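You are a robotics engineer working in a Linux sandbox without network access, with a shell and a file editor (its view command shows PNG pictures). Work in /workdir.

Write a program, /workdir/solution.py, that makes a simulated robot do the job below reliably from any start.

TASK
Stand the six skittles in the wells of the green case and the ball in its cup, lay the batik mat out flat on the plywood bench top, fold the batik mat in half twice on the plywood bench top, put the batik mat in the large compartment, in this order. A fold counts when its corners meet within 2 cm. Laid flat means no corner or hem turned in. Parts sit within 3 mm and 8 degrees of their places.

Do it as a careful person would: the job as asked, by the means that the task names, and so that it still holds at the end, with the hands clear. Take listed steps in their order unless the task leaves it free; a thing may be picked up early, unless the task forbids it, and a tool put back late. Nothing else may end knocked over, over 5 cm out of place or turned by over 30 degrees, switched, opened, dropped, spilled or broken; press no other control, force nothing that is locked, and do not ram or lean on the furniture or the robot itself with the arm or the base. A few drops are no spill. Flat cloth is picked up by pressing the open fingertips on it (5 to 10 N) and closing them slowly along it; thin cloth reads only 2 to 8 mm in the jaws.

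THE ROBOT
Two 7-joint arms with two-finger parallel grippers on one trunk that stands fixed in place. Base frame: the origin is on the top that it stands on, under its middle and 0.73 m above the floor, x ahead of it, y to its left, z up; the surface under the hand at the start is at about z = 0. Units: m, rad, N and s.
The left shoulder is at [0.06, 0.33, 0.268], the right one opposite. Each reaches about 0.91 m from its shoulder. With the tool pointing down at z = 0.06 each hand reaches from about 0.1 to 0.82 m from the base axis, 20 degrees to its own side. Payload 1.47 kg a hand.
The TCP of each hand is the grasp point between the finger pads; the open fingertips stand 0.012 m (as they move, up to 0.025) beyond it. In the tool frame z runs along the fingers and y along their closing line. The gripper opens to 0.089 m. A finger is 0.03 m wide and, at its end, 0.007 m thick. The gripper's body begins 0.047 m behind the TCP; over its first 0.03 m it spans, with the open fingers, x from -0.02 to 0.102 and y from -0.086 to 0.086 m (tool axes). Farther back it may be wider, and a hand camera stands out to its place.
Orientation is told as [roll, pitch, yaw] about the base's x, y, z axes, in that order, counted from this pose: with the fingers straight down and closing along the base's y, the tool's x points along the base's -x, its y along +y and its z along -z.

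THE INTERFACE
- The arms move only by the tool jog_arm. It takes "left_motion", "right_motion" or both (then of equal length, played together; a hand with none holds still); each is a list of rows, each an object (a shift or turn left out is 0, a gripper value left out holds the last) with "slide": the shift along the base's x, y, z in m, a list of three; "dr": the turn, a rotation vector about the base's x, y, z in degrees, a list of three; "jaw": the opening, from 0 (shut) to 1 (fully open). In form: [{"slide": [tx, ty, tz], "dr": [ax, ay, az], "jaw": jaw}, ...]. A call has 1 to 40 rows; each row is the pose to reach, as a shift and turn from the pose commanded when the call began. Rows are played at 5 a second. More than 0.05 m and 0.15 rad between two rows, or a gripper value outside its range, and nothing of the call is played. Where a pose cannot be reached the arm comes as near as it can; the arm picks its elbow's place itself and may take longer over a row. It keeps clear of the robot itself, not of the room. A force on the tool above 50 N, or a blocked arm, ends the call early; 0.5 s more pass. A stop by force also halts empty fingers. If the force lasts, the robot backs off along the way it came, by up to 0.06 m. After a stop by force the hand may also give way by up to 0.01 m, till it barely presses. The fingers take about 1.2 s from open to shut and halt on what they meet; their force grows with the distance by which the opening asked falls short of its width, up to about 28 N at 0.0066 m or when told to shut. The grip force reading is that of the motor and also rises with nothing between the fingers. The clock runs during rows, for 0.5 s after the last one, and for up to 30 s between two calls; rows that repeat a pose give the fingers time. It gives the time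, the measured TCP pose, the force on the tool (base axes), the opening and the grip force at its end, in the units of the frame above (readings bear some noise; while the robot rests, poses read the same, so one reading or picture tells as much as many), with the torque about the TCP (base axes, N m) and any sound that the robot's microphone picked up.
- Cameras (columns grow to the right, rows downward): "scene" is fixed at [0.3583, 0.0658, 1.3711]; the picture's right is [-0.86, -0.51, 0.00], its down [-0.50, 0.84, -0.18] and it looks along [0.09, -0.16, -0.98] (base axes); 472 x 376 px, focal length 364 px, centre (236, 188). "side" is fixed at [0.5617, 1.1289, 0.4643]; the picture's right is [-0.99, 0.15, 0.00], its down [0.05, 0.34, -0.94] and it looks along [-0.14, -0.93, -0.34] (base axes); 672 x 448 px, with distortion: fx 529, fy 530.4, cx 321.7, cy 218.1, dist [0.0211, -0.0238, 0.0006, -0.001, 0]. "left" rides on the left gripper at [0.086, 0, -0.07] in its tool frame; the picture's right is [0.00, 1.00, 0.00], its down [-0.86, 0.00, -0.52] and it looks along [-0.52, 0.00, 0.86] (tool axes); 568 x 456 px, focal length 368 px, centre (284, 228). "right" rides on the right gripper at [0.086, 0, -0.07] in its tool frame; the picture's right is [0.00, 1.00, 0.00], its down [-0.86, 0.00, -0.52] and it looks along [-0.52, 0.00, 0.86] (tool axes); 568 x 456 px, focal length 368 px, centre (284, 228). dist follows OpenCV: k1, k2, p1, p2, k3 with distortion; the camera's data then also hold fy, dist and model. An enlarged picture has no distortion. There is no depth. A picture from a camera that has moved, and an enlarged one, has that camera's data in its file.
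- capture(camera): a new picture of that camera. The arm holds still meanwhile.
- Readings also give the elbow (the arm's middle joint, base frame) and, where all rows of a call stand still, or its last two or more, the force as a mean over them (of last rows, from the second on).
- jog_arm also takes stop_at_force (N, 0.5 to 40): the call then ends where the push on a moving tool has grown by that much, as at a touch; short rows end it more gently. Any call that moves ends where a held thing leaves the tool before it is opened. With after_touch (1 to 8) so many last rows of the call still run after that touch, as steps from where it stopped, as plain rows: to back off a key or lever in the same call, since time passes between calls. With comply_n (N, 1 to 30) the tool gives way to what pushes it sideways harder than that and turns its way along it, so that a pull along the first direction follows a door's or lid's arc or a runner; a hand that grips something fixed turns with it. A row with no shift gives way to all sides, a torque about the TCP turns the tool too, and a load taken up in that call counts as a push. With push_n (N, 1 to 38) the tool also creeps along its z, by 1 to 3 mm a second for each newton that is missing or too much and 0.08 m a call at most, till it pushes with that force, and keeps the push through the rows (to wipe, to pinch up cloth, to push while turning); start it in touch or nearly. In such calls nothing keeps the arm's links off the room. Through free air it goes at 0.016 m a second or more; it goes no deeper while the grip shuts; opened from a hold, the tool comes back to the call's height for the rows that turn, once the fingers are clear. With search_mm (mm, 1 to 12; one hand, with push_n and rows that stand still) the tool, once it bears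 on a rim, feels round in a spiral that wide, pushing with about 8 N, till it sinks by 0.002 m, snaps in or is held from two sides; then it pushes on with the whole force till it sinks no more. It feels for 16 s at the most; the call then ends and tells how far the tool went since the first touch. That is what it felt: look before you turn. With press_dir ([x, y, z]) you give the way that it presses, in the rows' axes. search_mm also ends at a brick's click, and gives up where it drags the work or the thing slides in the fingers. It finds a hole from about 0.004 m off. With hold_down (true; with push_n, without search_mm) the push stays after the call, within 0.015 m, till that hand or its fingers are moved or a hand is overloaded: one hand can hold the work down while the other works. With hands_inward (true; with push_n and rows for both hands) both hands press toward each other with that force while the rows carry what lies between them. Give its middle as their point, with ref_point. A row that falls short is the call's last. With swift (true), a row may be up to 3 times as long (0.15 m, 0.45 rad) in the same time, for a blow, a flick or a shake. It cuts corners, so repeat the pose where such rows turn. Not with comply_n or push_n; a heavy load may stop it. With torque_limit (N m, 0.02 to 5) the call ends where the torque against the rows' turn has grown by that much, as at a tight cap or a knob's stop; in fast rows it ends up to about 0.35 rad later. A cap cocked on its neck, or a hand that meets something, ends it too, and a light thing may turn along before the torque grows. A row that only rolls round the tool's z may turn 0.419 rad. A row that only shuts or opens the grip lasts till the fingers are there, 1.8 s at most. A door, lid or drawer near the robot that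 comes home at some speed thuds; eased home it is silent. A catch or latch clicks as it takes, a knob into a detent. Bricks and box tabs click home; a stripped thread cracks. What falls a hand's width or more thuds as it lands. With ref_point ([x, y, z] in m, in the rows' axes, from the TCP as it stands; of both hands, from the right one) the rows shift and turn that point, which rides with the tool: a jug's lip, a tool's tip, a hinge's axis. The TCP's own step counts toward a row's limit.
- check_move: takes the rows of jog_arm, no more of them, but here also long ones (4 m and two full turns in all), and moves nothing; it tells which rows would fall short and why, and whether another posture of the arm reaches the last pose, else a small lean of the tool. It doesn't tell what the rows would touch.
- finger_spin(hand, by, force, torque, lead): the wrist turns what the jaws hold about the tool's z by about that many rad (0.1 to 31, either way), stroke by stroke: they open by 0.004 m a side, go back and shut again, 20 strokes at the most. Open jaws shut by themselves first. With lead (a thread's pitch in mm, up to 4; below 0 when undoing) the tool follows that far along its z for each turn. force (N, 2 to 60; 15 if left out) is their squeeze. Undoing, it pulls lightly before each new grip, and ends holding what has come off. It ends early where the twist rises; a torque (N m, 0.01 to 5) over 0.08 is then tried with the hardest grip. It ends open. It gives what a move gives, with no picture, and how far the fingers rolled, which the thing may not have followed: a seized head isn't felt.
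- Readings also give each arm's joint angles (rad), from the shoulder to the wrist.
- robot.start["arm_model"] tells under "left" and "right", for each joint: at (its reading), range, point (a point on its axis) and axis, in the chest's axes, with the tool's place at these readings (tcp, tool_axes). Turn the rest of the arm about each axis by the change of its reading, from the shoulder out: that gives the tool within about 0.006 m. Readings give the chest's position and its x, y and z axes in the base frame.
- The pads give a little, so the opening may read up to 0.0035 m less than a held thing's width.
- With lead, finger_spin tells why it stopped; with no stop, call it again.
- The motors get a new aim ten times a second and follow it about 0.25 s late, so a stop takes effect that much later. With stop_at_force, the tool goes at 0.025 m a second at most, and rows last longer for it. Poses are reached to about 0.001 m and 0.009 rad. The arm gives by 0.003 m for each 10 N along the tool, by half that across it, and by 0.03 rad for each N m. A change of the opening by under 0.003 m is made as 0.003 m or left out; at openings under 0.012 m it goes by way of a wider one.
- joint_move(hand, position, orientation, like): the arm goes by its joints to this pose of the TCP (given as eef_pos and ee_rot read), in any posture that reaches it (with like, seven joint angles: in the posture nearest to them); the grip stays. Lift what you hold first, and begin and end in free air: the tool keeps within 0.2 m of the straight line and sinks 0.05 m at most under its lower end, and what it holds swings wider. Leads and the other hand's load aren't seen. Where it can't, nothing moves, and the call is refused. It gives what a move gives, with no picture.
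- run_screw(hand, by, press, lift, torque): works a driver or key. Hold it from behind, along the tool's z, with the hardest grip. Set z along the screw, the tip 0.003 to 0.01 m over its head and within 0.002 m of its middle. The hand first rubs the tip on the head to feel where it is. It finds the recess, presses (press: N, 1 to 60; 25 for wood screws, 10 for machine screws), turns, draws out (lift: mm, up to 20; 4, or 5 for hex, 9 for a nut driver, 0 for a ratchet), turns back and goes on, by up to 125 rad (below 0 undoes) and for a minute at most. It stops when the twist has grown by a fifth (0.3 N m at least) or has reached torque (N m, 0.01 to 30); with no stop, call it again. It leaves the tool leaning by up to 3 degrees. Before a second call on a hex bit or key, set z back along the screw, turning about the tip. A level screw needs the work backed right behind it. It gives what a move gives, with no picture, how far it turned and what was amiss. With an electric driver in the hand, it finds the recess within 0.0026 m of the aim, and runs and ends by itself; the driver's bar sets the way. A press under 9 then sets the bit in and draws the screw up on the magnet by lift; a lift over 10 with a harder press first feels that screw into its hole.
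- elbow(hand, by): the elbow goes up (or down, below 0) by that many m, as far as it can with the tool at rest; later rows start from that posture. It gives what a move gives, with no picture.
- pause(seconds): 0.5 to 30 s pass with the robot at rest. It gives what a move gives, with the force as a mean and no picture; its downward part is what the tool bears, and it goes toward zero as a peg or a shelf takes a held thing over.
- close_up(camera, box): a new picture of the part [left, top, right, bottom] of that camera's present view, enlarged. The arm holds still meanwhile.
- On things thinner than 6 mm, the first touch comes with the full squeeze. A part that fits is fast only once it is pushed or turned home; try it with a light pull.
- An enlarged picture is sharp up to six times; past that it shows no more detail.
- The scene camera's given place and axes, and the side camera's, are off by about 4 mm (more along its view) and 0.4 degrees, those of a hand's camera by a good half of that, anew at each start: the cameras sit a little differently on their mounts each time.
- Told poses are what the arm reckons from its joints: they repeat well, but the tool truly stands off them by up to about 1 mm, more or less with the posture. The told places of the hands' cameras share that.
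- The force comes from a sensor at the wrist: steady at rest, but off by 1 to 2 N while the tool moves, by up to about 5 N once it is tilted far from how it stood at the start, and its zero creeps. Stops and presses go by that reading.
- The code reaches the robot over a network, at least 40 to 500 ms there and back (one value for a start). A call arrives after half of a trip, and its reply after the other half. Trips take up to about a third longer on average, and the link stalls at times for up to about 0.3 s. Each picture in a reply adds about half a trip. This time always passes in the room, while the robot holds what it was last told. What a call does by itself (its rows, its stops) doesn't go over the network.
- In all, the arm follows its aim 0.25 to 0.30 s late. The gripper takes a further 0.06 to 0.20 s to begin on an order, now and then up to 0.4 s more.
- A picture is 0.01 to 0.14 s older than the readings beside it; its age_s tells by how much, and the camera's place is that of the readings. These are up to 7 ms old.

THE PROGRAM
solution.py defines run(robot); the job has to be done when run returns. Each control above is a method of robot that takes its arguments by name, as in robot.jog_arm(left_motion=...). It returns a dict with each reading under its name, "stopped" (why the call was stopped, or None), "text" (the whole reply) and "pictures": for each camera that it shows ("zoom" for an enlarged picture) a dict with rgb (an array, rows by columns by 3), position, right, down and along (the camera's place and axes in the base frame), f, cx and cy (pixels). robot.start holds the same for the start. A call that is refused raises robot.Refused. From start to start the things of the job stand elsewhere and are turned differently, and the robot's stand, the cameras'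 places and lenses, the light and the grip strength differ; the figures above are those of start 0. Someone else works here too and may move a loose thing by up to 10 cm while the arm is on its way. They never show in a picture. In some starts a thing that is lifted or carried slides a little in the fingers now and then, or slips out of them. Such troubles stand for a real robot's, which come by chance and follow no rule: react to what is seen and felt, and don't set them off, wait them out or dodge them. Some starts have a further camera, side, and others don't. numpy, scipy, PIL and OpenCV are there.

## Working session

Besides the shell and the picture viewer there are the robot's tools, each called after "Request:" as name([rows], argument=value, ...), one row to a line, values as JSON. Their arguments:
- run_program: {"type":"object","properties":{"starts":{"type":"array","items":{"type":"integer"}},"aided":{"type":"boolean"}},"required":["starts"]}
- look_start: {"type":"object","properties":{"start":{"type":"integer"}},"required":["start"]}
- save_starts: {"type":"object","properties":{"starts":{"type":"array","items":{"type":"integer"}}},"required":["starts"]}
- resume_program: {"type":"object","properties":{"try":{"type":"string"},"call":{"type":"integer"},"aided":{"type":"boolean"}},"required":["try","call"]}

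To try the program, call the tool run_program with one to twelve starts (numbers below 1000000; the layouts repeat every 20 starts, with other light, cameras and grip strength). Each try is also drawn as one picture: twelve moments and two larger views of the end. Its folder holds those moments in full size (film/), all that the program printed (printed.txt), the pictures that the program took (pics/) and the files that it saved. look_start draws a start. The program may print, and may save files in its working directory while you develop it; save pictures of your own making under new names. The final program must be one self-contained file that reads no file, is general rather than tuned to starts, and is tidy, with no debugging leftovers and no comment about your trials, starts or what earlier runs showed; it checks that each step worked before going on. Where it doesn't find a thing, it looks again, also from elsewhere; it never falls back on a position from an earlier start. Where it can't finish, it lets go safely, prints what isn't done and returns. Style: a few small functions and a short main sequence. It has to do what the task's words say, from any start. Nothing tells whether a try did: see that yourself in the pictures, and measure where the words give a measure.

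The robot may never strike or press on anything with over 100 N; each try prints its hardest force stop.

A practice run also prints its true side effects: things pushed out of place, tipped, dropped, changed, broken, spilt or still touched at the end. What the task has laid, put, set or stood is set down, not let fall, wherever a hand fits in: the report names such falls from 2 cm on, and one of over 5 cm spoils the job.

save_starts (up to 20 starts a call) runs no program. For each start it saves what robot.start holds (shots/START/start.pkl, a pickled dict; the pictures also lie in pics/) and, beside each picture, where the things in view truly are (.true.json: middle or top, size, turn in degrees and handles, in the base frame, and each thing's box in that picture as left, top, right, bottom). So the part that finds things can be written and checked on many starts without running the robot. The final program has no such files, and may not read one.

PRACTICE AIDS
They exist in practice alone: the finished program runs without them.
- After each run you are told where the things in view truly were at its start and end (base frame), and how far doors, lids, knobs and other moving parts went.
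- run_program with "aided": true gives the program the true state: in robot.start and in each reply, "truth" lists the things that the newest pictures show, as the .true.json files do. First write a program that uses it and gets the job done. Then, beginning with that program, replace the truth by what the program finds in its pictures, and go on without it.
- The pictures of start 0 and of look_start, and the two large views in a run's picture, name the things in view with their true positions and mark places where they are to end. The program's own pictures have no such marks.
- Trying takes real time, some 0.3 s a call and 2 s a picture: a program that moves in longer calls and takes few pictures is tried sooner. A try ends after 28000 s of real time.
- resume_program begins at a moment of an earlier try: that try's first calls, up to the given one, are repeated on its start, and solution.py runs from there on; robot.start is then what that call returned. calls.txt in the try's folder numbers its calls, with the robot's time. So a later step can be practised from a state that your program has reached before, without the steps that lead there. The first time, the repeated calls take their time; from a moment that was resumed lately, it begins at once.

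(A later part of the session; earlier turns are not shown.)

```bash
cd /workdir; wc -l dev/parts/*.py; cat dev/mk.sh; cat dev/parts/a_head.py dev/parts/b_arm.py
```

```text
   83 dev/parts/a_head.py
  256 dev/parts/b_arm.py
   87 dev/parts/c_view.py
   61 dev/parts/d_bench.py
  145 dev/parts/e_caseview.py
  238 dev/parts/f_kit.py
  230 dev/parts/m_matview.py
  241 dev/parts/n_cloth.py
  138 dev/parts/o_spread.py
   88 dev/parts/p_fold.py
   93 dev/parts/q_pack.py
   44 dev/parts/r_main.py
   90 dev/parts/z_dev.py
 1794 total
#!/bin/bash
# mk.sh main.py : solution = parts + dev hooks + given main
cd /workdir; cat dev/parts/[a-y]_*.py dev/parts/z_dev.py "$1" > solution.py; python3 -c "import ast;ast.parse(open('solution.py').read())"; date
import itertools

import cv2
import numpy as np
from scipy import ndimage, optimize
from scipy.spatial.transform import Rotation

HANDS = ("left", "right")
SIDE = {"left": 1, "right": -1}
OTHER = {"left": "right", "right": "left"}
UP = np.array([0.0, 0.0, 1.0])
RIGHT_ANGLE = np.pi / 2
FINGERS_DOWN = np.diag([-1.0, 1.0, -1.0])
FULL_OPENING = 0.0888
FINGERTIP = 0.0245                    # how far the nearly shut fingers reach beyond the TCP
WALL_Y = -0.465                       # the right arm stays on this side of the wall
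POLE = np.array([-0.1, 0.0])          # the pole between the arms, at the height of the elbows
SAFE_Z = 0.19                         # a TCP at this height passes over everything on the bench
PARKING = {"left": (0.38, 0.48, 0.48), "right": (0.5, -0.35, 0.64)}


class Trouble(Exception):
    """A step did not work out."""


# ---------------------------------------------------------------- geometry

def unit(v):
    return np.asarray(v, float) / max(np.linalg.norm(v), 1e-12)


def heading(angle):
    return np.array([np.cos(angle), np.sin(angle)])


def bearing(v):
    return np.arctan2(v[1], v[0])


def left_of(v):
    return np.array([-v[1], v[0]])


def wrap(angle):
    return (angle + np.pi) % (2 * np.pi) - np.pi


def at(xy, z):
    return np.array([xy[0], xy[1], z])


def gap(a, b):
    return float(np.linalg.norm(np.asarray(a) - b))


def turn(vector):
    return cv2.Rodrigues(np.asarray(vector, float))[0]


def turn_between(a, b):
    return Rotation.from_matrix(b @ a.T).as_rotvec()


def tool(camera_side, lean=0.0, toward=0.0):
    """Tool axes: the camera on the given bearing, the fingers leaning toward a bearing."""
    return turn(at(-lean * left_of(heading(toward)), 0)) @ turn(UP * (camera_side + np.pi)) @ FINGERS_DOWN


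def between(a, b, step, twist=0.13):
    """How many rows it takes from pose a to pose b."""
    return max(1, int(np.ceil(max(gap(a[0], b[0]) / step, np.linalg.norm(turn_between(a[1], b[1])) / twist))))


def line(a, b, rows):
    spin = turn_between(a[1], b[1])
    return [(a[0] + (b[0] - a[0]) * t, turn(spin * t) @ a[1]) for t in np.arange(1, rows + 1) / rows]


def row(a, b, width=None):
    """A row of a call that begins at pose a and reaches pose b."""
    jaw = {} if width is None else {"jaw": float(np.clip(width / FULL_OPENING, 0, 1))}
    return {"slide": (b[0] - a[0]).tolist(), "dr": np.degrees(turn_between(a[1], b[1])).tolist(), **jaw}



# ---------------------------------------------------------------- the arms

class Arm:
    """Kinematics of one arm, to foresee its posture along a move."""

    def __init__(self, start, hand):
        model, chest = start["arm_model"][hand], np.array(start["chest position"])
        self.zero, self.range = np.array(model["at"]), np.array(model["range"])
        self.points, self.axes = model["point"] + chest, np.array([unit(a) for a in model["axis"]])
        self.tcp, self.tool_axes = model["tcp"] + chest, np.array(model["tool_axes"]).T
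        self.shoulder = self.points[0]
        self.swivels = (0.65, 0.85, 0.45, 1.05, 0.25) if hand == "right" else (0.0, 0.3, -0.3)

    def outward(self, p):
        return bearing(p[:2] - self.shoulder[:2])

    def twist(self, p, camera_side):
        """How far the wrist is turned from the middle of its range with the camera on this bearing."""
        return wrap(camera_side - self.outward(p) + self.swivels[0])

    def radius(self, p):
        return np.linalg.norm(np.asarray(p)[..., :2] - self.shoulder[:2], axis=-1)

    def leaning(self, place, axes):
        """A pose with the tool leaning outward as far as the arm needs to reach it."""
        for lean in np.radians(np.arange(0, 61, 3)):
            leant = turn(at(-lean * left_of(heading(self.outward(place))), 0)) @ axes
            if gap(place - 0.25 * leant[:, 2], self.shoulder) < 0.705:
                break
        return place, leant

    def forward(self, q):
        rot, shift, points, axes = np.eye(3), np.zeros(3), np.zeros((7, 3)), np.zeros((7, 3))
        for i in range(7):
            points[i], axes[i] = rot @ self.points[i] + shift, rot @ self.axes[i]
            step = turn(axes[i] * (q[i] - self.zero[i]))
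            rot, shift = step @ rot, step @ (shift - points[i]) + points[i]
        return rot @ self.tcp + shift, rot @ self.tool_axes, points, axes

    def solve(self, q, pose, swivel=None):
        """The joint angles nearest to q for a pose, with the elbow swung left by swivel; or None."""
        q = np.array(q, float)
        for _ in range(40):
            p, rot, points, axes = self.forward(q)
            error = np.r_[pose[0] - p, turn_between(rot, pose[1])]
            jacobian = np.vstack([np.cross(axes, p - points).T, axes.T])
            if swivel is not None:
                reach, upper = unit(points[4] - points[0]), points[3] - points[0]
                side = unit(np.cross(UP, reach))
                error = np.r_[error, np.linalg.norm(np.cross(reach, upper)) * np.sin(swivel) - side @ upper]
                jacobian = np.vstack([jacobian, np.r_[np.cross(axes[:3], points[3] - points[:3]) @ side, np.zeros(4)]])
            if np.abs(error[:6]).max() < 3e-4 and np.abs(error).max() < 3e-3:
                return q
            change = jacobian.T @ np.linalg.solve(jacobian @ jacobian.T + 1e-4 * np.eye(len(error)), error)
            q += change * min(1.0, 0.4 / np.abs(change).max())
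        return None

    def swivel(self, q):
        """How far the elbow is swung to the left of its highest place."""
        points = self.forward(q)[2]
        reach, upper = unit(points[4] - points[0]), points[3] - points[0]
        side = unit(np.cross(UP, reach))
        return np.arctan2(side @ upper, np.cross(reach, side) @ upper)

    def strayed(self, q):
        """Whether the right elbow has drifted toward the wall or the pole."""
        swivel = self.swivel(q)
        return self.swivels[0] and (swivel < 0.35 or swivel > 0.7 and gap(self.forward(q)[2][3, :2], POLE) < 0.17)

    def tucked(self, q):
        """The posture with a strayed elbow swung back, else q itself."""
        if self.strayed(q):
            better = self.solve(q, self.forward(q)[:2], 0.7 if self.swivel(q) < 0.5 else 0.45)
            if self.sound(better):
                return better
        return q

    def clearance(self, q):
        """How far the arm's links stay from the wall, the pole and the things on the bench."""
        _, _, points, axes = self.forward(q)
        knuckle = points[4] + axes[4] * ((points[3] - points[4]) @ axes[4])
        widest = min(min(points[3, 1], knuckle[1]) - 0.07 * axes[3, 1], points[4, 1] - 0.05 * axes[5, 1]) - 0.055
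        return min(widest - WALL_Y, points[3, 2] - 0.2, gap(points[3, :2], POLE) - 0.14)

    def sound(self, q, margin=0.0):
        if q is None or q[3] < 0.6 or min((q - self.range[:, 0]).min(), (self.range[:, 1] - q).min()) < 0.08:
            return False
        return self.clearance(q) > margin

    def follow(self, q, poses, margin=0.0):
        """The posture after the arm has followed these poses from q, or None if it can't."""
        for pose in poses:
            q = self.solve(self.tucked(q), pose)
            if not self.sound(q, margin):
                return None
        return q

    def rows_till_tuck(self, q, poses):
        """How many of these poses the arm can follow before its elbow needs seeing to."""
        for rows, pose in enumerate(poses, 1):
            q = self.solve(q, pose)
            if q is None or self.strayed(q):
                return rows
        return len(poses)

    def postures(self, pose, now):
        """Sound elbow-up postures for a pose, the preferred ones first."""
        wrist = pose[0] - 0.25 * pose[1][:, 2]
        if gap(wrist, self.shoulder) > 0.73:
            return
        seed = np.array([np.sign(self.axes[0, 2]) * self.outward(wrist), 0.1, 0, 1.8, 0, 1.25, 0])
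        _, rot, _, axes = self.forward(seed)
        seed[6] = np.arctan2(np.cross(rot[:, 0], pose[1][:, 0]) @ axes[6], rot[:, 0] @ pose[1][:, 0])
        for swivel in self.swivels:
            q = self.solve(seed, pose, swivel)
            if q is not None:
                twins = [np.r_[wrap(t[:3]), t[3:6], wrap(t[6])] for t in (q, np.r_[q[0] + np.pi, -q[1], q[2] + np.pi, q[3:]])]
                yield from sorted(filter(self.sound, twins), key=lambda t: gap(t, now))

    def posture(self, pose, now, then=()):
        """A posture for a pose that is safely reached from `now` and lets the poses in `then` follow, or None."""
        least = min(self.clearance(now), 0) - 0.002
        safe = [q for q in self.postures(pose, now)
                if all(self.clearance(now + t * (q - now)) > least for t in np.linspace(0, 1, 12))]
        return next((q for margin in (0.02, 0) for q in safe if self.follow(q, then, margin) is not None), None)


class Rig:
    """The robot: its latest readings, checked moves and pictures."""

    def __init__(self, robot):
        self.robot, self.now = robot, robot.start
        self.arms = {hand: Arm(robot.start, hand) for hand in HANDS}
        self.scene = robot.start["pictures"]["scene"]
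        self.errors = {"scene": np.zeros(3), **{hand: sideways_error(robot.start["pictures"][hand]) for hand in HANDS}}

    def pose(self, hand):
        return (np.array(self.now[hand + "_eef_pos"]),
                Rotation.from_euler("xyz", self.now[hand + "_ee_rot"]).as_matrix() @ FINGERS_DOWN)

    def place(self, hand):
        return self.pose(hand)[0]

    def joints(self, hand):
        return np.array(self.now[hand + "_joint angles"])

    def opening(self, hand):
        return self.now[hand + "_opening"]

    def order(self, name, **arguments):
        try:
            reply = getattr(self.robot, name)(**arguments)
        except self.robot.Refused as refusal:
            raise Trouble(f"{name} was refused: {refusal}")
        if "left_eef_pos" in reply:
            self.now = reply
        return reply

    def picture(self, camera):
        return remount(self.order("capture", camera=camera)["pictures"][camera], self.errors[camera])

    def close_up(self, place, radius):
        """An enlarged scene picture of a round patch of the bench."""
        size = np.array(self.scene["rgb"].shape[1::-1])
        rim = project(self.scene, [at(place + radius * heading(a), 0) for a in np.arange(0, 6.28, 0.5)])
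        half = size / 2 * min(1.0, (np.ptp(rim, axis=0) / size).max())
        middle = np.clip((rim.min(0) + rim.max(0)) / 2, half, size - half)
        box = np.r_[middle - half, middle + half].round().astype(int).tolist()
        return remount(self.order("close_up", camera="scene", box=box)["pictures"]["zoom"], self.errors["scene"])

    def jaws(self, widths, rows=1, rest=0, poses=None, **options):
        """Take the fingers to {hand: opening} in even steps, then rest. The hands follow {hand: pose for an opening}."""
        motions = {}
        for hand, width in widths.items():
            steps = np.r_[np.linspace(self.opening(hand), width, rows + 1), [width] * rest]
            path = [poses[hand](step) if poses else self.pose(hand) for step in steps]
            motions[hand + "_motion"] = [row(path[0], pose, step) for pose, step in zip(path[1:], steps[1:])]
        return not self.order("jog_arm", **motions, **options)["stopped"]

    def tuck(self, hand):
        """Swing a strayed elbow back, with the tool at rest."""
        arm, q = self.arms[hand], self.joints(hand)
        rise = arm.forward(arm.tucked(q))[2][3, 2] - arm.forward(q)[2][3, 2]
        if abs(rise) > 0.01 and arm.swivel(q) > 0.08:
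            self.order("elbow", hand=hand, by=float(rise))

    def swing(self, hand, pose, then=()):
        """Go by the joints through free air, into a posture that suits the poses that come next."""
        q = self.arms[hand].posture(pose, self.joints(hand), then)
        if q is None:
            raise Trouble(f"the {hand} hand can't reach {np.round(pose[0], 2)}")
        angles = Rotation.from_matrix(pose[1] @ FINGERS_DOWN).as_euler("xyz")
        self.order("joint_move", hand=hand, position=pose[0].tolist(), orientation=angles.tolist(), like=q.tolist())
        if gap(self.place(hand), pose[0]) > 0.01:
            raise Trouble(f"the {hand} hand was held up on its way")

    def paths(self, waypoints, step):
        """One pose a row for each hand, along straight lines through waypoints {hand: (place, axes)}."""
        here = {hand: self.pose(hand) for hand in HANDS if any(hand in w for w in waypoints)}
        paths = {hand: [] for hand in here}
        for waypoint in waypoints:
            goal = {hand: tuple(old if new is None else np.array(new, float)
                                for old, new in zip(here[hand], waypoint.get(hand, (None, None)))) for hand in here}
            rows = max(between(here[hand], goal[hand], step) for hand in here)
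            for hand in here:
                paths[hand] += line(here[hand], goal[hand], rows)
            here = goal
        return paths

    def move(self, *waypoints, step=0.04, width=None, **options):
        """Move along straight lines; tells whether the hands got there unstopped."""
        paths = self.paths(waypoints, step)
        for hand, path in paths.items():
            low = self.place(hand)[2] < 0.09
            if self.arms[hand].follow(self.joints(hand), path, -0.01 * low) is None:
                if low:
                    raise Trouble(f"the {hand} arm can't follow its path")
                self.swing(hand, self.pose(hand), path)
        while any(paths.values()):
            for hand in paths:
                self.tuck(hand)
            rows = min(self.arms[hand].rows_till_tuck(self.joints(hand), path[:40]) for hand, path in paths.items())
            motions = {hand + "_motion": [row(self.pose(hand), pose, width) for pose in path[:rows]]
                       for hand, path in paths.items()}
            reply = self.order("jog_arm", **motions, **options)
            if reply["stopped"] or any(gap(self.place(hand), path[rows - 1][0]) > 0.008 for hand, path in paths.items()):
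                return False
            paths = {hand: path[rows:] for hand, path in paths.items()}
        return True

    def go(self, *waypoints, **options):
        """A move that must not be stopped."""
        if not self.move(*waypoints, **options):
            raise Trouble(f"a move ended early ({self.now.get('stopped') or 'it fell short'})")

    def rise(self, hands, z):
        low = {hand: self.arms[hand].leaning(at(self.place(hand), z), self.pose(hand)[1])
               for hand in hands if self.place(hand)[2] < z - 0.01}
        if low:
            self.go(low)

    def travel(self, goals, then=None, width=None):
        """Take empty hands over everything on the bench to {hand: (place, axes)}, ready for the poses in `then`."""
        self.rise(goals, SAFE_Z)
        for hand, (place, axes) in goals.items():
            over = self.arms[hand].leaning(at(place, SAFE_Z), axes) if place[2] < SAFE_Z else (place, axes)
            self.swing(hand, over, [(place, axes), *(then or {}).get(hand, [])])
        if width is not None or any(place[2] < SAFE_Z for place, _ in goals.values()):
            self.go(goals, width=width)

    def park(self, *hands):
        """Hold the hands high and to the sides, out of the scene camera's way."""
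        goals = {hand: (np.array(PARKING[hand]), tool(0.0, 1.1)) for hand in hands}
        self.travel({hand: goal for hand, goal in goals.items() if gap(self.place(hand), goal[0]) > 0.02})
```

```bash
cd /workdir; cat dev/parts/m_matview.py dev/parts/n_cloth.py
```

```text
# ---------------------------------------------------------------- seeing the mat

LONG, SHORT = 0.41, 0.29              # the mat's sides


class Spot:
    """A point on the mat's outline and the direction into the cloth from it."""

    def __init__(self, tip, inward, score=0.0, alone=False):
        self.tip, self.inward, self.score, self.alone = tip, unit(inward), score, alone
        self.clean = score > 0.8 and alone


class End(Spot):
    """The middle of an end of the flat or folded mat."""

    def __init__(self, tip, inward, half_width):
        super().__init__(tip, inward)
        self.half_width = half_width


class MatView(Plan):
    """The mat in one picture: its outline and the corners that lie on the bare bench."""

    def __init__(self, picture, middle, half=0.35):
        super().__init__(picture, middle, half)
        self.outline, self.corners = None, []
        indigo = (self.u > 0.5) & (self.v > 0.42) & (self.v > 0.5 * self.u) & (self.light > 12)
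        indigo = cv2.morphologyEx(indigo.astype(np.uint8), cv2.MORPH_OPEN, disc(1))
        if indigo.sum() < 200:
            return
        self.blue = np.clip(self.u / np.percentile(self.u[indigo > 0], 70), 0, 1.1)
        green = (self.u > 0.2) & (self.v < 0.3 * self.u)
        printed = (cv2.dilate(indigo, disc(16)) > 0) & (abs(self.u) > 0.12) & ~green & (self.light > 35)
        printed = cv2.erode(cv2.morphologyEx(printed.astype(np.uint8) | indigo, cv2.MORPH_CLOSE, disc(3)), disc(3))
        cloth = (printed > 0) | (self.blue > 0.5) & (cv2.dilate(indigo, disc(2)) > 0)
        cloth = cv2.morphologyEx(cloth.astype(np.uint8), cv2.MORPH_CLOSE, disc(5))
        outlines = cv2.findContours(cloth, cv2.RETR_EXTERNAL, cv2.CHAIN_APPROX_NONE)[0]
        outlines = [o for o in outlines if cv2.contourArea(o) > 1500 and self.patterned(o)]
        if outlines:
            best = max(outlines, key=cv2.contourArea)
            self.mask = cv2.drawContours(np.zeros_like(indigo), [best], -1, 1, -1)
            self.outline = self.places(best[::-1, 0])
            self.area = self.mask.sum() * self.cell ** 2
            self.middle = self.places(ndimage.center_of_mass(self.mask)[::-1])
            self.whole = not (self.mask & ~ndimage.binary_erosion(self.seen, iterations=4)).any()
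            self.corners = self.find_corners()

    def patterned(self, outline):
        inside = cv2.drawContours(np.zeros(self.u.shape, np.uint8), [outline], -1, 1, -1) > 0
        return (self.u[inside] < 0).mean() > 0.02

    def hemmed(self, stations, inward):
        """How clearly (0 to 1) the hem's cream line shows just inside each of these points of the outline."""
        depths = np.arange(-0.005, 0.0155, 0.001)
        profile = np.nan_to_num(self.read(self.blue, stations[:, None] + depths[:, None] * np.atleast_2d(inward)[:, None]))
        dip = np.max([np.minimum(profile[:, k - 3], profile[:, k + 3]) - profile[:, k] for k in range(9, 18)], 0)
        return np.clip(dip / 0.2, 0, 1) * (profile[:, 7:9].max(1) > 0.65)

    def alone(self, tip, a, b):
        """Whether the bench is bare beside both hems of a corner, where the fingers come down."""
        steps, offs = np.arange(0, 0.046, 0.005)[:, None, None], np.array([0.007, 0.013, 0.019])[:, None]
        beside = np.r_[tip + steps * a - offs * left_of(a), tip + steps * b + offs * left_of(b)]
        return np.nan_to_num(self.read(self.mask, beside)).mean() < 0.06

    def uncovered(self, corner, place):
        """How much of the blue border shows on the way from a corner to a place; another layer would hide it."""
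        start = corner.tip + 0.022 * corner.inward
        lines = [np.linspace(start, place + b * left_of(unit(place - start)), 50)[15:42] for b in np.arange(-0.05, 0.051, 0.004)]
        return np.nan_to_num(self.read(self.blue, lines)).mean(1).max()

    def find_corners(self):
        """The corners of the outline, those that best show themselves as the mat's own first."""
        ring, n = self.outline, len(self.outline)
        back, ahead = np.roll(ring, 22, 0) - ring, np.roll(ring, -22, 0) - ring
        inner = np.arctan2(ahead[:, 0] * back[:, 1] - ahead[:, 1] * back[:, 0], (ahead * back).sum(1)) % (2 * np.pi)
        found = []
        for i in np.flatnonzero((inner < 2.3) & (inner == ndimage.minimum_filter1d(inner, 35, mode="wrap"))):
            fits = [self.fit_corner([ring[(i + way * np.arange(skip, skip + 20)) % n] for way in (1, -1)], ring[i])
                    for skip in (4, 13)]
            best = max(filter(None, fits), key=lambda corner: corner.score, default=None)
            if best and not any(gap(best.tip, corner.tip) < 0.015 for corner in found):
                found.append(best)
        return sorted(found, key=lambda corner: -corner.score - corner.alone)

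    def fit_corner(self, sides, apex):
        """The corner between two pieces of the outline that lead away from its apex, or None."""
        ways = [np.linalg.svd(side - side.mean(0))[2][0] for side in sides]
        a, b = (way * np.sign(way @ (side[-1] - side[0])) for way, side in zip(ways, sides))
        if not 0.6 < (bearing(b) - bearing(a)) % (2 * np.pi) < 2.1:
            return None
        tip = sides[0].mean(0) + a * np.linalg.solve(np.c_[a, -b], sides[1].mean(0) - sides[0].mean(0))[0]
        score = min(self.hemmed(sides[0][2:], left_of(a)).mean(), self.hemmed(sides[1][2:], -left_of(b)).mean())
        if gap(tip, apex) < 0.02:
            return Spot(tip + max((apex - tip) @ unit(a + b), 0) * unit(a + b), a + b, score, self.alone(tip, a, b))

    def spot(self, tip):
        """The corner at a point of the outline, or else that point with the way into the cloth."""
        for corner in self.corners:
            if gap(corner.tip, tip) < 0.012:
                return corner
        cells = self.places(np.argwhere(self.mask)[:, ::-1])
        return Spot(tip, cells[np.linalg.norm(cells - tip, axis=1) < 0.04].mean(0) - tip)

    def match(self, spot):
        """A spot that was seen in another picture, as it lies in this one; None if it isn't there."""
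        if self.outline is None:
            return None
        near = self.outline[np.linalg.norm(self.outline - spot.tip, axis=1) < 0.03]
        same = [c for c in self.corners if gap(c.tip, spot.tip) < 0.03 and c.inward @ spot.inward > 0.8
                and c.score > spot.score - 0.6]
        if same:
            return min(same, key=lambda c: gap(c.tip, spot.tip))
        return self.spot(near[np.argmin(near @ spot.inward)]) if len(near) else None

    def match_side(self, spot):
        """A spot on a straight side of the mat that was seen in another picture, as it lies in this one."""
        if self.outline is None:
            return None
        depth, along = ((self.outline - spot.tip) @ np.c_[spot.inward, left_of(spot.inward)]).T
        near = (abs(depth) < 0.03) & (abs(along) < 0.035)
        if near.sum() < 30:
            return None
        slope, shift = np.polyfit(along[near], depth[near], 1)
        return Spot(spot.tip + shift * spot.inward, spot.inward - slope * left_of(spot.inward))

    def match_end(self, spot):
        """The middle of an end of the mat that was seen in another picture, as it lies in this one."""
        end = self.match_side(spot)
        if end is None:
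            return None
        depth, along = ((self.outline - end.tip) @ np.c_[spot.inward, left_of(spot.inward)]).T
        sides = [along[(abs(depth - 0.05) < 0.02) & (abs(along - way * spot.half_width) < 0.025)] for way in (1, -1)]
        if min(map(len, sides)) < 15:
            return None
        return End(end.tip + np.mean([np.median(side) for side in sides]) * left_of(spot.inward), spot.inward, spot.half_width)

    def rectangle(self):
        """The rectangle that most of the outline follows: a frame with its long sides running left, and its half sides."""
        middle, sides, angle = cv2.minAreaRect(np.float32(self.outline * 1000))
        rough = Frame(np.array(middle) / 1000, heading(np.radians(angle + 90 * (sides[0] > sides[1]))))
        def fit(x):
            offsets = (abs(rough.moved(x[:3]).local(self.outline[::3])) - x[3:]).max(1)
            return np.exp(-(offsets / 0.004) ** 2).sum() - np.maximum(abs(offsets), 0.004).sum() * 10
        x = climb(fit, np.r_[0, 0, 0, np.sort(sides) / 2000 - 0.002], np.array([0.003, 0.003, 0.015, 0.003, 0.003]))
        return rough.moved(x[:3]), x[3:]

    def flaws(self):
        """How far the outline stays from each corner of its rectangle, and from its sides at most."""
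        frame, half = self.rectangle()
        outline = frame.local(self.outline)
        corners = [np.linalg.norm(outline - half * (i, j), axis=1).min() for i in (-1, 1) for j in (-1, 1)]
        return np.reshape(corners, (2, 2)), abs((abs(outline) - half).max(1)).max()

    def bare_stretch(self):
        """The longest stretch of the outline along which no hem shows."""
        ring = ndimage.gaussian_filter1d(self.outline, 3, axis=0, mode="wrap")
        along = np.roll(ring, -5, 0) - np.roll(ring, 5, 0)
        bare = self.hemmed(ring, left_of(along.T).T / np.linalg.norm(along, axis=1, keepdims=True)) < 0.5
        bare = ndimage.uniform_filter1d(bare.astype(float), 15, mode="wrap") > 0.6
        runs = ndimage.label(np.r_[bare, bare])[0]
        return np.bincount(runs.ravel())[1:].max(initial=0) * self.cell

    def lies_flat(self, slack=1):
        corners, sides = self.flaws()
        return (self.area > 0.96 * LONG * SHORT and max(corners.max(), sides) < 0.012 * slack
                and self.bare_stretch() < 0.04 * slack)

    def lies_folded(self, length, slack=1):
        """Whether the mat lies folded to half its width and this length, with its corners on one another."""
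        corners, sides = self.flaws()
        if max(*abs(2 * self.rectangle()[1] - (SHORT / 2, length)), corners.max(), sides) > 0.018 * slack:
            return False
        tops = [TopLayer(self, [1]), TopLayer(self, [-1])] if length == LONG else [TopLayer(self)]
        return all(top.hidden < 3 * slack and np.hypot(*top.slip) < 0.018 * slack for top in tops)


class TopLayer:
    """The top layer of the folded mat, found by its print at a loose corner on one of the given ends.

    Its points are told from that corner: along the side and across the end. hidden counts the dots of the print
    that are not where they belong, and slip is how far the corner lies inside those below it."""

    DOTS = np.array([[(0.0275 + 0.0169 * i, 0.0245 + 0.0161 * j) for j in range(7)] for i in range(5)])
    BORDER = np.array([point for t in np.linspace(0.02, 0.1, 15) for point in ((t, 0.013), (0.015, t))])

    def __init__(self, view, ends=(1, -1)):
        orange = cv2.GaussianBlur(np.clip((0.15 - view.u) / 0.4, 0, 1) * view.mask, (0, 0), 1.5)
        def read(image, points, poses, mirror):
            along, points = heading(poses[:, 2]).T[:, None], points.reshape(-1, 2)
            places = poses[:, None, :2] + points[:, :1] * along + points[:, 1:] * along[..., ::-1] * (-mirror, mirror)
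            return np.nan_to_num(view.read(image, places))
        def score(*fit):
            return read(orange, self.DOTS[:, :5], *fit).mean(1) + 2 * read(view.blue, self.BORDER, *fit).mean(1)
        (frame, (short, long)), insets, fits = view.rectangle(), np.arange(-0.006, 0.04, 0.003), []
        for side, end in itertools.product((1, -1), ends):
            poses = np.array([[*frame(side * (short - a), end * (long - b)), bearing(-end * frame.left) + skew]
                              for a in insets for b in insets for skew in np.linspace(-0.16, 0.16, 7)])
            scores = score(poses, -side * end)
            fits.append((scores.max(), poses[scores.argmax()], -side * end))
        _, pose, mirror = max(fits, key=lambda fit: fit[0])
        pose = climb(lambda x: score(x[None], mirror)[0], pose, np.array([0.002, 0.002, 0.03]))
        self.corner, self.axes = pose[:2], np.array([heading(pose[2]), mirror * left_of(heading(pose[2]))])
        self.hidden = (read(cv2.dilate(orange, disc(4)), self.DOTS, pose[None], mirror) < 0.35).sum()
        along, across = self.axes @ (view.outline - self.corner).T
        lengths, widths = along[abs(across - 0.01) < 0.03], across[abs(along - 0.04) < 0.025]
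        short, overhang = -lengths.min(initial=0), 2 * (lengths.max(initial=0) - LONG / 2) * (len(ends) == 2)
        self.slip = np.array([short if short > 0.006 or overhang <= 0 else -overhang,
                              -widths.min(initial=0) - max(widths.max(initial=0) - SHORT / 2, 0)])
        log("top", self.hidden, (1000 * self.slip).round())


def busyness(plan):
    """Large where small dark blue and light warm patches alternate, as in the mat's print."""
    shade, blue = (image - cv2.GaussianBlur(image, (0, 0), 2.5) for image in (np.log(plan.light + 10), plan.u))
    busy = np.sqrt(np.maximum(-shade * blue, 0))
    busy[cv2.dilate(((plan.u > 0.25) & (plan.v < 0.35 * plan.u) | ~plan.seen).astype(np.uint8), disc(2)) > 0] = 0
    return ndimage.percentile_filter(cv2.blur(busy, (3, 3)), 25, 21)


def spot_mat(picture):
    """The middle of the mat in a whole scene picture, or None."""
    plan = Plan(picture, (0.5, 0.0), 0.65, z=0.01, cell=0.003)
    busy = busyness(plan)
    busy[:, :int((0.14 - plan.origin[0]) / plan.cell)] = 0
    labels = ndimage.label(busy > max(0.35 * busy.max(), 0.02))[0]
    best = labels.flat[busy.argmax()]
    return plan.places(ndimage.center_of_mass(labels == best)[::-1]) if best else None



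# ---------------------------------------------------------------- handling the mat

TOUCH_Z = 0.026                       # height of the TCP when the shut fingertips are on the bench
CREASE = 0.0055                       # what each half of the twice folded mat loses to the round of its crease
UNROLL_Z = 0.06                       # a hem that is let go this high unrolls and falls flat


class Pinch:
    """A small loop of cloth at a corner. One finger comes down outside it, the other so deep inside.

    camera is the side of the closing line that the hand's camera is on, 1 for left and -1 for right.
    facing is the way into the cloth, as ahead and left of the site, when both hands carry the mat."""

    find, thickness = staticmethod(MatView.match), (0.0014, 0.022)

    def __init__(self, spot, camera, depth=0.034, facing=None, offset=0.0):
        self.spot, self.camera, self.depth, self.facing, self.offset = spot, camera, depth, facing, offset

    def width(self):
        return self.depth + 0.009

    def place(self):
        return self.spot.tip + (self.depth - self.width() / 2) * self.spot.inward + self.offset

    def axes(self, inward):
        return tool(bearing(inward) + self.camera * RIGHT_ANGLE)

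    def pose(self, z):
        """The hand's pose with the fingers open."""
        return at(self.place(), z), self.axes(self.spot.inward)

    def closing(self, width):
        """The hand's pose on the bench when the fingers have closed to this width."""
        return self.pose(TOUCH_Z)


class HemPinch(Pinch):
    """A pinch across a straight hem."""

    find = staticmethod(MatView.match_side)


class StackPinch(Pinch):
    """A pinch across an end of the folded mat. The inner finger stays put on the layers, which are so high,
    and the tool leans so that the outer finger runs on the bench and gathers them all."""

    find, thickness, height = staticmethod(MatView.match_end), (0.0027, 0.022), 0.002

    def closing(self, width):
        width, inward = max(width, 0.008), self.spot.inward
        lean = np.clip(self.height / (width + 0.007), -0.06, 0.06)
        place = self.spot.tip + (self.depth - width / 2 - FINGERTIP * lean) * inward + self.offset
        return at(place, TOUCH_Z), tool(bearing(inward) + self.camera * RIGHT_ANGLE, lean, bearing(inward))


class CreasePinch(StackPinch):
    """That pinch across the crease of the twice folded mat."""

    height = 0.004


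class Ironing(StackPinch):
    """The reverse of that pinch: the inner finger pins the layers while the outer one opens out just over them."""

    height = -0.002


class RidgePinch(Pinch):
    """A pinch with both fingers on the cloth, which raises a ridge that runs in from the middle of an end."""

    find = staticmethod(MatView.match_end)

    def width(self):
        return 0.04

    def place(self):
        return self.spot.tip + self.depth * self.spot.inward + self.offset

    def axes(self, inward):
        return tool(bearing(self.camera * inward))


class TuftPinch(RidgePinch):
    """A pinch anywhere on the cloth."""

    find = staticmethod(lambda view, spot: spot)


class Cloth:
    """Taking, carrying and letting go of the mat."""

    def __init__(self, rig, kit):
        self.rig, self.kit, self.held = rig, kit, {}
        self.bench = self.site = self.lanes = None

    def choose_sites(self):
        """Find room to spread the mat, and for each hand a lane to draw it out along."""
        bench = self.bench = Bench(self.rig, self.rig.picture("scene"))
        a, b = SHORT / 2 + 0.015, LONG / 2
        cover = [(i * a, j * b) for i in np.linspace(-1, 1, 5) for j in np.linspace(-1, 1, 11) if 1 in (abs(i), abs(j))]
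        grips = {hand: [(i * a, s * (b - 0.015)) for i in (-1, 1)] for hand, s in SIDE.items()}
        self.site, self.lanes = bench.site(cover, grips, [25, *range(0, 65, 5)]), {}
        for hand, s in SIDE.items():
            cover = [(i * w, s * (0.24 - t)) for t, w in ((0, 0.03), (0.15, 0.07), (0.3, 0.1), (0.48, 0.06)) for i in (-1, 1)]
            grips = {hand: [(0, s * 0.24), (0, -s * 0.2)], OTHER[hand]: [(0, -s * 0.17)]}
            self.lanes[hand] = bench.site(cover, grips, [5, *range(-20, 31, 5)])

    def look(self, around=None):
        """The mat in an enlarged scene picture."""
        for elsewhere in (self.site.origin, self.kit.case.origin, None):
            if around is None:
                around = spot_mat(self.rig.picture("scene"))
            for _ in range(0 if around is None else 3):
                view = MatView(self.rig.close_up(around, 0.27), around)
                show(view)
                if view.outline is None:
                    break
                if view.whole:
                    return view
                around = view.middle
            around = elsewhere
        raise Trouble("the mat is not to be seen")

    def look_from(self, hand, spot, find):
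        """A spot of the mat as the hand's own camera finds it."""
        seen = find(MatView(self.rig.picture(hand), spot.tip, 0.19), spot)
        if seen is None:
            raise Trouble("the mat is no longer where it was")
        log("take", hand, spot.tip, "->", seen.tip, round(np.degrees(bearing(seen.inward))), round(seen.score, 2), seen.alone)
        return seen

    def reaches(self, hand, spot):
        return (0.24 < self.rig.arms[hand].radius(spot.tip) < 0.7 and spot.tip[1] > WALL_Y + 0.09
                and self.bench.room_at(spot.tip) > 0.035)

    def twist(self, hand, pinch):
        place, axes = pinch.pose(0)
        return abs(self.rig.arms[hand].twist(place, bearing(axes[:, 0])))

    def easier(self, hand, pinch, bias=0.0):
        """The pinch with the camera on the side that twists the wrist less, by more than the bias."""
        if self.twist(hand, pinch) > RIGHT_ANGLE + bias:
            pinch.camera *= -1
        return pinch

    def squeeze(self, pinches):
        """Press the open fingers on the bench and close them along it; tells which hands didn't get a proper hold."""
        rig, widths = self.rig, {hand: pinch.width() for hand, pinch in pinches.items()}
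        rig.go({hand: pinch.pose(0.058) for hand, pinch in pinches.items()}, step=0.03, width=max(widths.values()))
        down = {hand: pinch.closing(pinch.width()) for hand, pinch in pinches.items()}
        rig.move({hand: (place + 0.004 * UP, axes) for hand, (place, axes) in down.items()}, stop_at_force=10)
        rig.jaws(widths, rest=4, push_n=7)
        if any(rig.place(hand)[2] > TOUCH_Z + 0.017 for hand in pinches):
            raise Trouble("the fingers came down on something")
        for _ in range(5):
            if rig.jaws(dict.fromkeys(pinches, 0.0), int(1 + max(map(rig.opening, pinches)) / 0.005), 2,
                        {hand: pinch.closing for hand, pinch in pinches.items()}, push_n=7):
                break
        rig.move({hand: (at(rig.place(hand), 0.047), pinch.axes(pinch.spot.inward)) for hand, pinch in pinches.items()})
        return [hand for hand, pinch in pinches.items() if not self.holds(hand, *pinch.thickness)]

    def holds(self, hand, thinnest=0.0007, thickest=0.022):
        return thinnest < self.rig.opening(hand) < thickest

    def take(self, pinches, then=None):
        """Pinch up the mat at {hand: pinch}, with arms that can go on along {hand: poses}, if these are given."""
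        rig = self.rig
        if then is None:
            then = {hand: [self.easier(hand, pinch, 0.9).pose(z) for z in (0.1, 0.02, 0.1, 0.17)] for hand, pinch in pinches.items()}
        rig.travel({hand: pinch.pose(0.17) for hand, pinch in pinches.items()}, then, 0.04)
        for _ in range(5):
            for hand, pinch in pinches.items():
                pinch.spot = self.look_from(hand, pinch.spot, pinch.find)
            self.held.update(pinches)
            pinches = {hand: pinches[hand] for hand in self.squeeze(pinches)}
            if not pinches:
                return
            self.let_go(*pinches, height=0.17)
            for pinch in pinches.values():
                pinch.depth += 0.003
        raise Trouble("the mat could not be pinched")

    def carry(self, *waypoints, **options):
        self.rig.go(*waypoints, **options)
        if not all(map(self.holds, self.held)):
            raise Trouble("the mat slipped out of the fingers")

    def let_go(self, *hands, height=SAFE_Z, width=FULL_OPENING):
        """Open the fingers close over the bench and lift them out."""
        rig = self.rig
        if any(rig.place(hand)[2] > UNROLL_Z + 0.02 for hand in hands):
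            rig.move({hand: (at(rig.place(hand), UNROLL_Z), None) for hand in hands})
        rig.jaws({hand: min(self.held.pop(hand).width(), width) for hand in hands}, rows=3)
        rig.rise(hands, height)

    def comb(self, spots, z=TOUCH_Z + 0.004):
        """Stroke the shut fingertips out toward the corners at {hand: spot}, just over the cloth, and press them down."""
        rig = self.rig
        pinches = {hand: self.easier(hand, Pinch(spot, 1)) for hand, spot in spots.items()}
        def over(depth, z):
            return {hand: (at(spot.tip + depth * spot.inward, z), pinches[hand].axes(spot.inward)) for hand, spot in spots.items()}
        rig.travel(over(0.065, 0.06), {hand: [pose] for hand, pose in over(0.015, 0.02).items()}, 0.0)
        rig.go(over(0.065, z), step=0.015)
        for depth in (0.032, 0.016):
            rig.move(over(depth, z), step=0.006)
            rig.jaws(dict.fromkeys(spots, 0.0), rest=14, push_n=10)
            rig.move(over(depth, z + 0.008))
            rig.move(over(depth, z))
        rig.rise(spots, 0.06)

    def span(self):
        return gap(self.rig.place("left"), self.rig.place("right"))

    def both(self, ahead, span, z):
        """Both hands over the site, so far apart."""
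        site, poses = self.site, {}
        for hand, s in SIDE.items():
            pinch = self.held[hand]
            inward = site(*(pinch.facing or (0, -s))) - site.origin
            poses[hand] = self.rig.arms[hand].leaning(at(site(ahead, s * span / 2), z), pinch.axes(inward))
        return poses

    def stretch(self):
        """Lift the mat between both hands and draw them apart till it is taut; gives their distance."""
        span = min(self.span(), 0.42) - 0.02
        self.rig.rise(HANDS, 0.12)
        self.carry(self.both(0, span, 0.3))
        self.rig.move(self.both(0, 0.48, 0.3), stop_at_force=3)
        log("span", self.span())
        true_mat()
        return self.span()

    def lay(self, span, drop, way, end, low=UNROLL_Z):
        """Draw the mat that hangs so far down between both hands onto the site, moving ahead (1) or back (-1)."""
        def short_of(distance, z):
            return self.both(end - way * distance, span, z)
        self.carry(short_of(drop + 0.04, drop + 0.05))
        self.carry(short_of(drop + 0.04, drop + 0.033), short_of(drop - 0.025, drop + 0.005),
                   short_of(0.015, low + 0.01), short_of(0, low), step=0.025)
```

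```bash
cd /workdir; cat dev/parts/o_spread.py dev/parts/r_main.py
```

```text
class Spreading(Cloth):
    """Laying the mat out flat."""

    def sides(self, view):
        """The mat's rectangle, with its long sides running left as nearly like those of the site as can be."""
        frame, half = view.rectangle()
        return Frame(frame.origin, frame.ahead * np.sign(frame.ahead @ self.site.ahead)), half

    def trail(self, hand):
        """Let the mat hang from one hand and draw it out along the bench."""
        arm, lane, s = self.rig.arms[hand], self.lanes[hand], SIDE[hand]
        def pose(place, z, lean=0.0):
            return {hand: (at(place, z), tool(arm.outward(place), lean, arm.outward(place)))}
        self.rig.rise([hand], 0.16)
        self.held[hand] = Pinch(self.held[hand].spot, s)
        self.carry(pose(lane.origin, 0.36, 0.2), pose(lane(0, -s * 0.2), 0.51, 0.8), pose(lane(0, s * 0.05), 0.27),
                   {hand: (at(lane(0, s * 0.24), 0.1), self.held[hand].axes(-s * lane.left))})

    def put_down(self, span):
        """Lay the mat down from both hands, its lower end pointing away from the robot."""
        self.rig.rise(HANDS, 0.12)
        self.lay(span, 0.235, -1, -0.12, 0.05)

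    def set_down(self):
        """After a mishap: draw out on the bench what the hands still hold, and take them away."""
        rig = self.rig
        for hand in [hand for hand in self.held if not self.holds(hand)]:
            del self.held[hand]
            rig.jaws({hand: 0.05})
            rig.park(hand)
        if any(rig.place(hand)[2] > UNROLL_Z + 0.02 for hand in self.held):
            if len(self.held) == 2:
                self.put_down(min(self.span(), 0.35))
            else:
                self.trail(*self.held)
        if self.held:
            self.let_go(*self.held)

    def first_pinch(self, view):
        """The hand and the pinch to begin with: a free corner, else a hem far from the middle, else a tuft."""
        order = np.argsort(-np.linalg.norm(view.outline - view.middle, axis=1))
        for spot in [c for c in view.corners if c.clean] + [view.spot(tip) for tip in view.outline[order[::20]]]:
            for hand in sorted(HANDS, key=lambda hand: self.rig.arms[hand].radius(spot.tip)):
                if self.reaches(hand, spot):
                    return hand, self.easier(hand, Pinch(spot, 1))
        cells = view.places(np.argwhere(view.mask)[::25, ::-1])
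        walls = np.linalg.norm(cells[:, None] - self.kit.case.world(WALLS)[::4, :2], axis=2).min(1)
        room = np.minimum(walls, view.read(ndimage.distance_transform_edt(view.mask), cells) * view.cell)
        return "left", self.easier("left", TuftPinch(Spot(cells[room.argmax()], self.kit.case.ahead), 1, 0.0))

    def tail(self, holder):
        """The spot of a trailed mat that is to be taken next, and how far it lies from the holding hand."""
        view, hand = self.look(self.lanes[holder].origin), self.rig.place(holder)[:2]
        reach = np.linalg.norm(view.outline - hand, axis=1)
        corners = [c for c in view.corners if c.score > 0.8 and gap(c.tip, hand) > reach.max() - (0.1 if c.clean else 0.03)]
        spot = max(corners, key=lambda c: gap(c.tip, hand) + 0.1 * c.clean, default=view.spot(view.outline[reach.argmax()]))
        log("tail", spot.tip, spot.score, spot.alone, gap(spot.tip, hand))
        return spot, gap(spot.tip, hand)

    def take_peak(self, span):
        """With a diagonal held, lay the mat down so that its other corners stick out, and change to one."""
        self.put_down(span)
        view = self.look(self.site(-0.04, 0))
        peaks = [*view.corners, view.spot(view.outline[self.site.local(view.outline)[:, 0].argmax()])]
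        choices = []
        for corner, hand in itertools.product(peaks, HANDS):
            kept = self.rig.place(OTHER[hand])[:2]
            if self.reaches(hand, corner) and self.site.local(corner.tip)[0] > -0.02 and gap(corner.tip, kept) > SHORT + 0.02:
                choices.append((gap(corner.tip, kept) + 0.2 * corner.score + 0.4 * view.uncovered(corner, kept), hand, corner))
        if choices:
            _, hand, corner = max(choices, key=lambda choice: choice[0])
            self.let_go(hand)
            self.take({hand: Pinch(corner, SIDE[hand], facing=(-1, -SIDE[hand]))})
            return hand

    def find_edge(self, view):
        """Go from corner to corner till the hands hold the ends of a long edge; gives their distance."""
        holder, pinch = self.first_pinch(view)
        self.take({holder: pinch})
        if (abs(self.kit.case.local(view.outline)) < HALF_CASE).all(1).any():
            self.rig.rise([holder], 0.42)
        for _ in range(5):
            self.trail(holder)
            tail, length = self.tail(holder)
            holder = OTHER[holder]
            self.take({holder: Pinch(tail, SIDE[holder])})
            if length > 0.35:
                span, cornered = self.stretch(), all(pinch.spot.clean for pinch in self.held.values())
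                if span > LONG + 0.005:
                    holder = self.take_peak(span - 0.03) or holder
                    span, cornered = self.stretch(), True
                if cornered and abs(span - LONG + 0.03) < 0.035:
                    return span
                self.put_down(span - 0.03)
            self.let_go(OTHER[holder])
            self.rig.park(OTHER[holder])
        raise Trouble("no edge of the mat could be found")

    def free_edges(self, view):
        """The long edges in reach that lie between two free corners: length, the way to draw them, and where to pinch."""
        for left, right in itertools.permutations([c for c in view.corners if c.clean], 2):
            edge = Frame((left.tip + right.tip) / 2, left_of(right.tip - left.tip))
            way, length = -int(np.sign(edge.local(view.middle)[0])), gap(left.tip, right.tip)
            spots = {hand: Spot(edge(0, s * (length / 2 - 0.045)), -way * edge.ahead) for hand, s in SIDE.items()}
            bulge = max(np.linalg.norm(view.outline - place, axis=1).min() for place in np.linspace(left.tip, right.tip, 9))
            if (abs(length - LONG) < 0.025 and bulge < 0.025 and edge.ahead @ self.site.ahead > 0.6
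                    and all(self.reaches(*item) for item in spots.items())):
                yield length, way, spots

    def smooth(self, view):
        """Stroke out the corners, which pinches leave bowed or turned up."""
        frame, (short, long) = self.sides(view)
        for way in (1, -1):
            spots = {hand: Spot(frame(way * short, s * long), -way * frame.ahead - s * frame.left) for hand, s in SIDE.items()}
            spots = {hand: spot for hand, spot in spots.items() if self.reaches(hand, spot)}
            if spots:
                self.comb(spots)

    def flatten(self, view):
        """Take the mat by a long edge, draw it onto the site and smooth its corners."""
        self.choose_sites()
        edges = list(self.free_edges(view)) if view.area > 0.7 * LONG * SHORT else []
        if edges:
            _, way, spots = max(edges, key=lambda edge: edge[0])
            self.take({hand: HemPinch(spot, way, 0.03, (-way, 0)) for hand, spot in spots.items()})
            span = self.stretch()
        else:
            way, span = 1, self.find_edge(view)
        self.lay(span - 0.01, 0.275, way, way * 0.125)
        true_mat("laid")
        self.let_go(*HANDS)
        self.rig.park(*HANDS)
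        view = self.look(self.site.origin)
        shape(view, "spread")
        if view.lies_flat(slack=2.5):
            self.smooth(view)


# ---------------------------------------------------------------- the job

def stow(mat):
    """Take the mat through its steps. One that goes wrong is done again, from the start if it undid the one before."""
    steps = [("laid out flat", mat.flatten, lambda view: view.lies_flat(min(1 + 0.35 * misses, 2))),
             ("folded once", mat.fold_lengthwise, lambda view: view.lies_folded(LONG)),
             ("folded twice", mat.fold_across, lambda view: view.lies_folded(LONG / 2)),
             ("in its compartment", mat.put_away, lambda view: mat.lies_inside(view) and view.lies_folded(LONG / 2, 1.15))]
    mat.choose_sites()
    view, done, misses = mat.look(), 0, 0
    for _ in range(30):
        _, step, check = steps[done]
        try:
            step(view)
        except Trouble as trouble:
            print(f"Looking again, since {trouble}.")
            mat.set_down()
        mat.rig.park(*HANDS)
        view = mat.look()
        note(mat, view, done, check(view))
        if check(view):
            done, misses = done + 1, 0
        elif done and (misses == 2 or not steps[done - 1][2](view)):
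            done, misses = 0, 0
        else:
            misses += 1
        if done == len(steps):
            return
    raise Trouble(f"the mat is not {steps[done][0]}")


def run(robot):
    rig = Rig(robot)
    kit = Kit(rig)
    mat = Packing(rig, kit)
    try:
        kit.fill()
        stow(mat)
        kit.fill()
        print("Done: the skittles, the ball and the folded mat are in the case.")
    except Trouble as trouble:
        print(f"Not done: {trouble}.")
```

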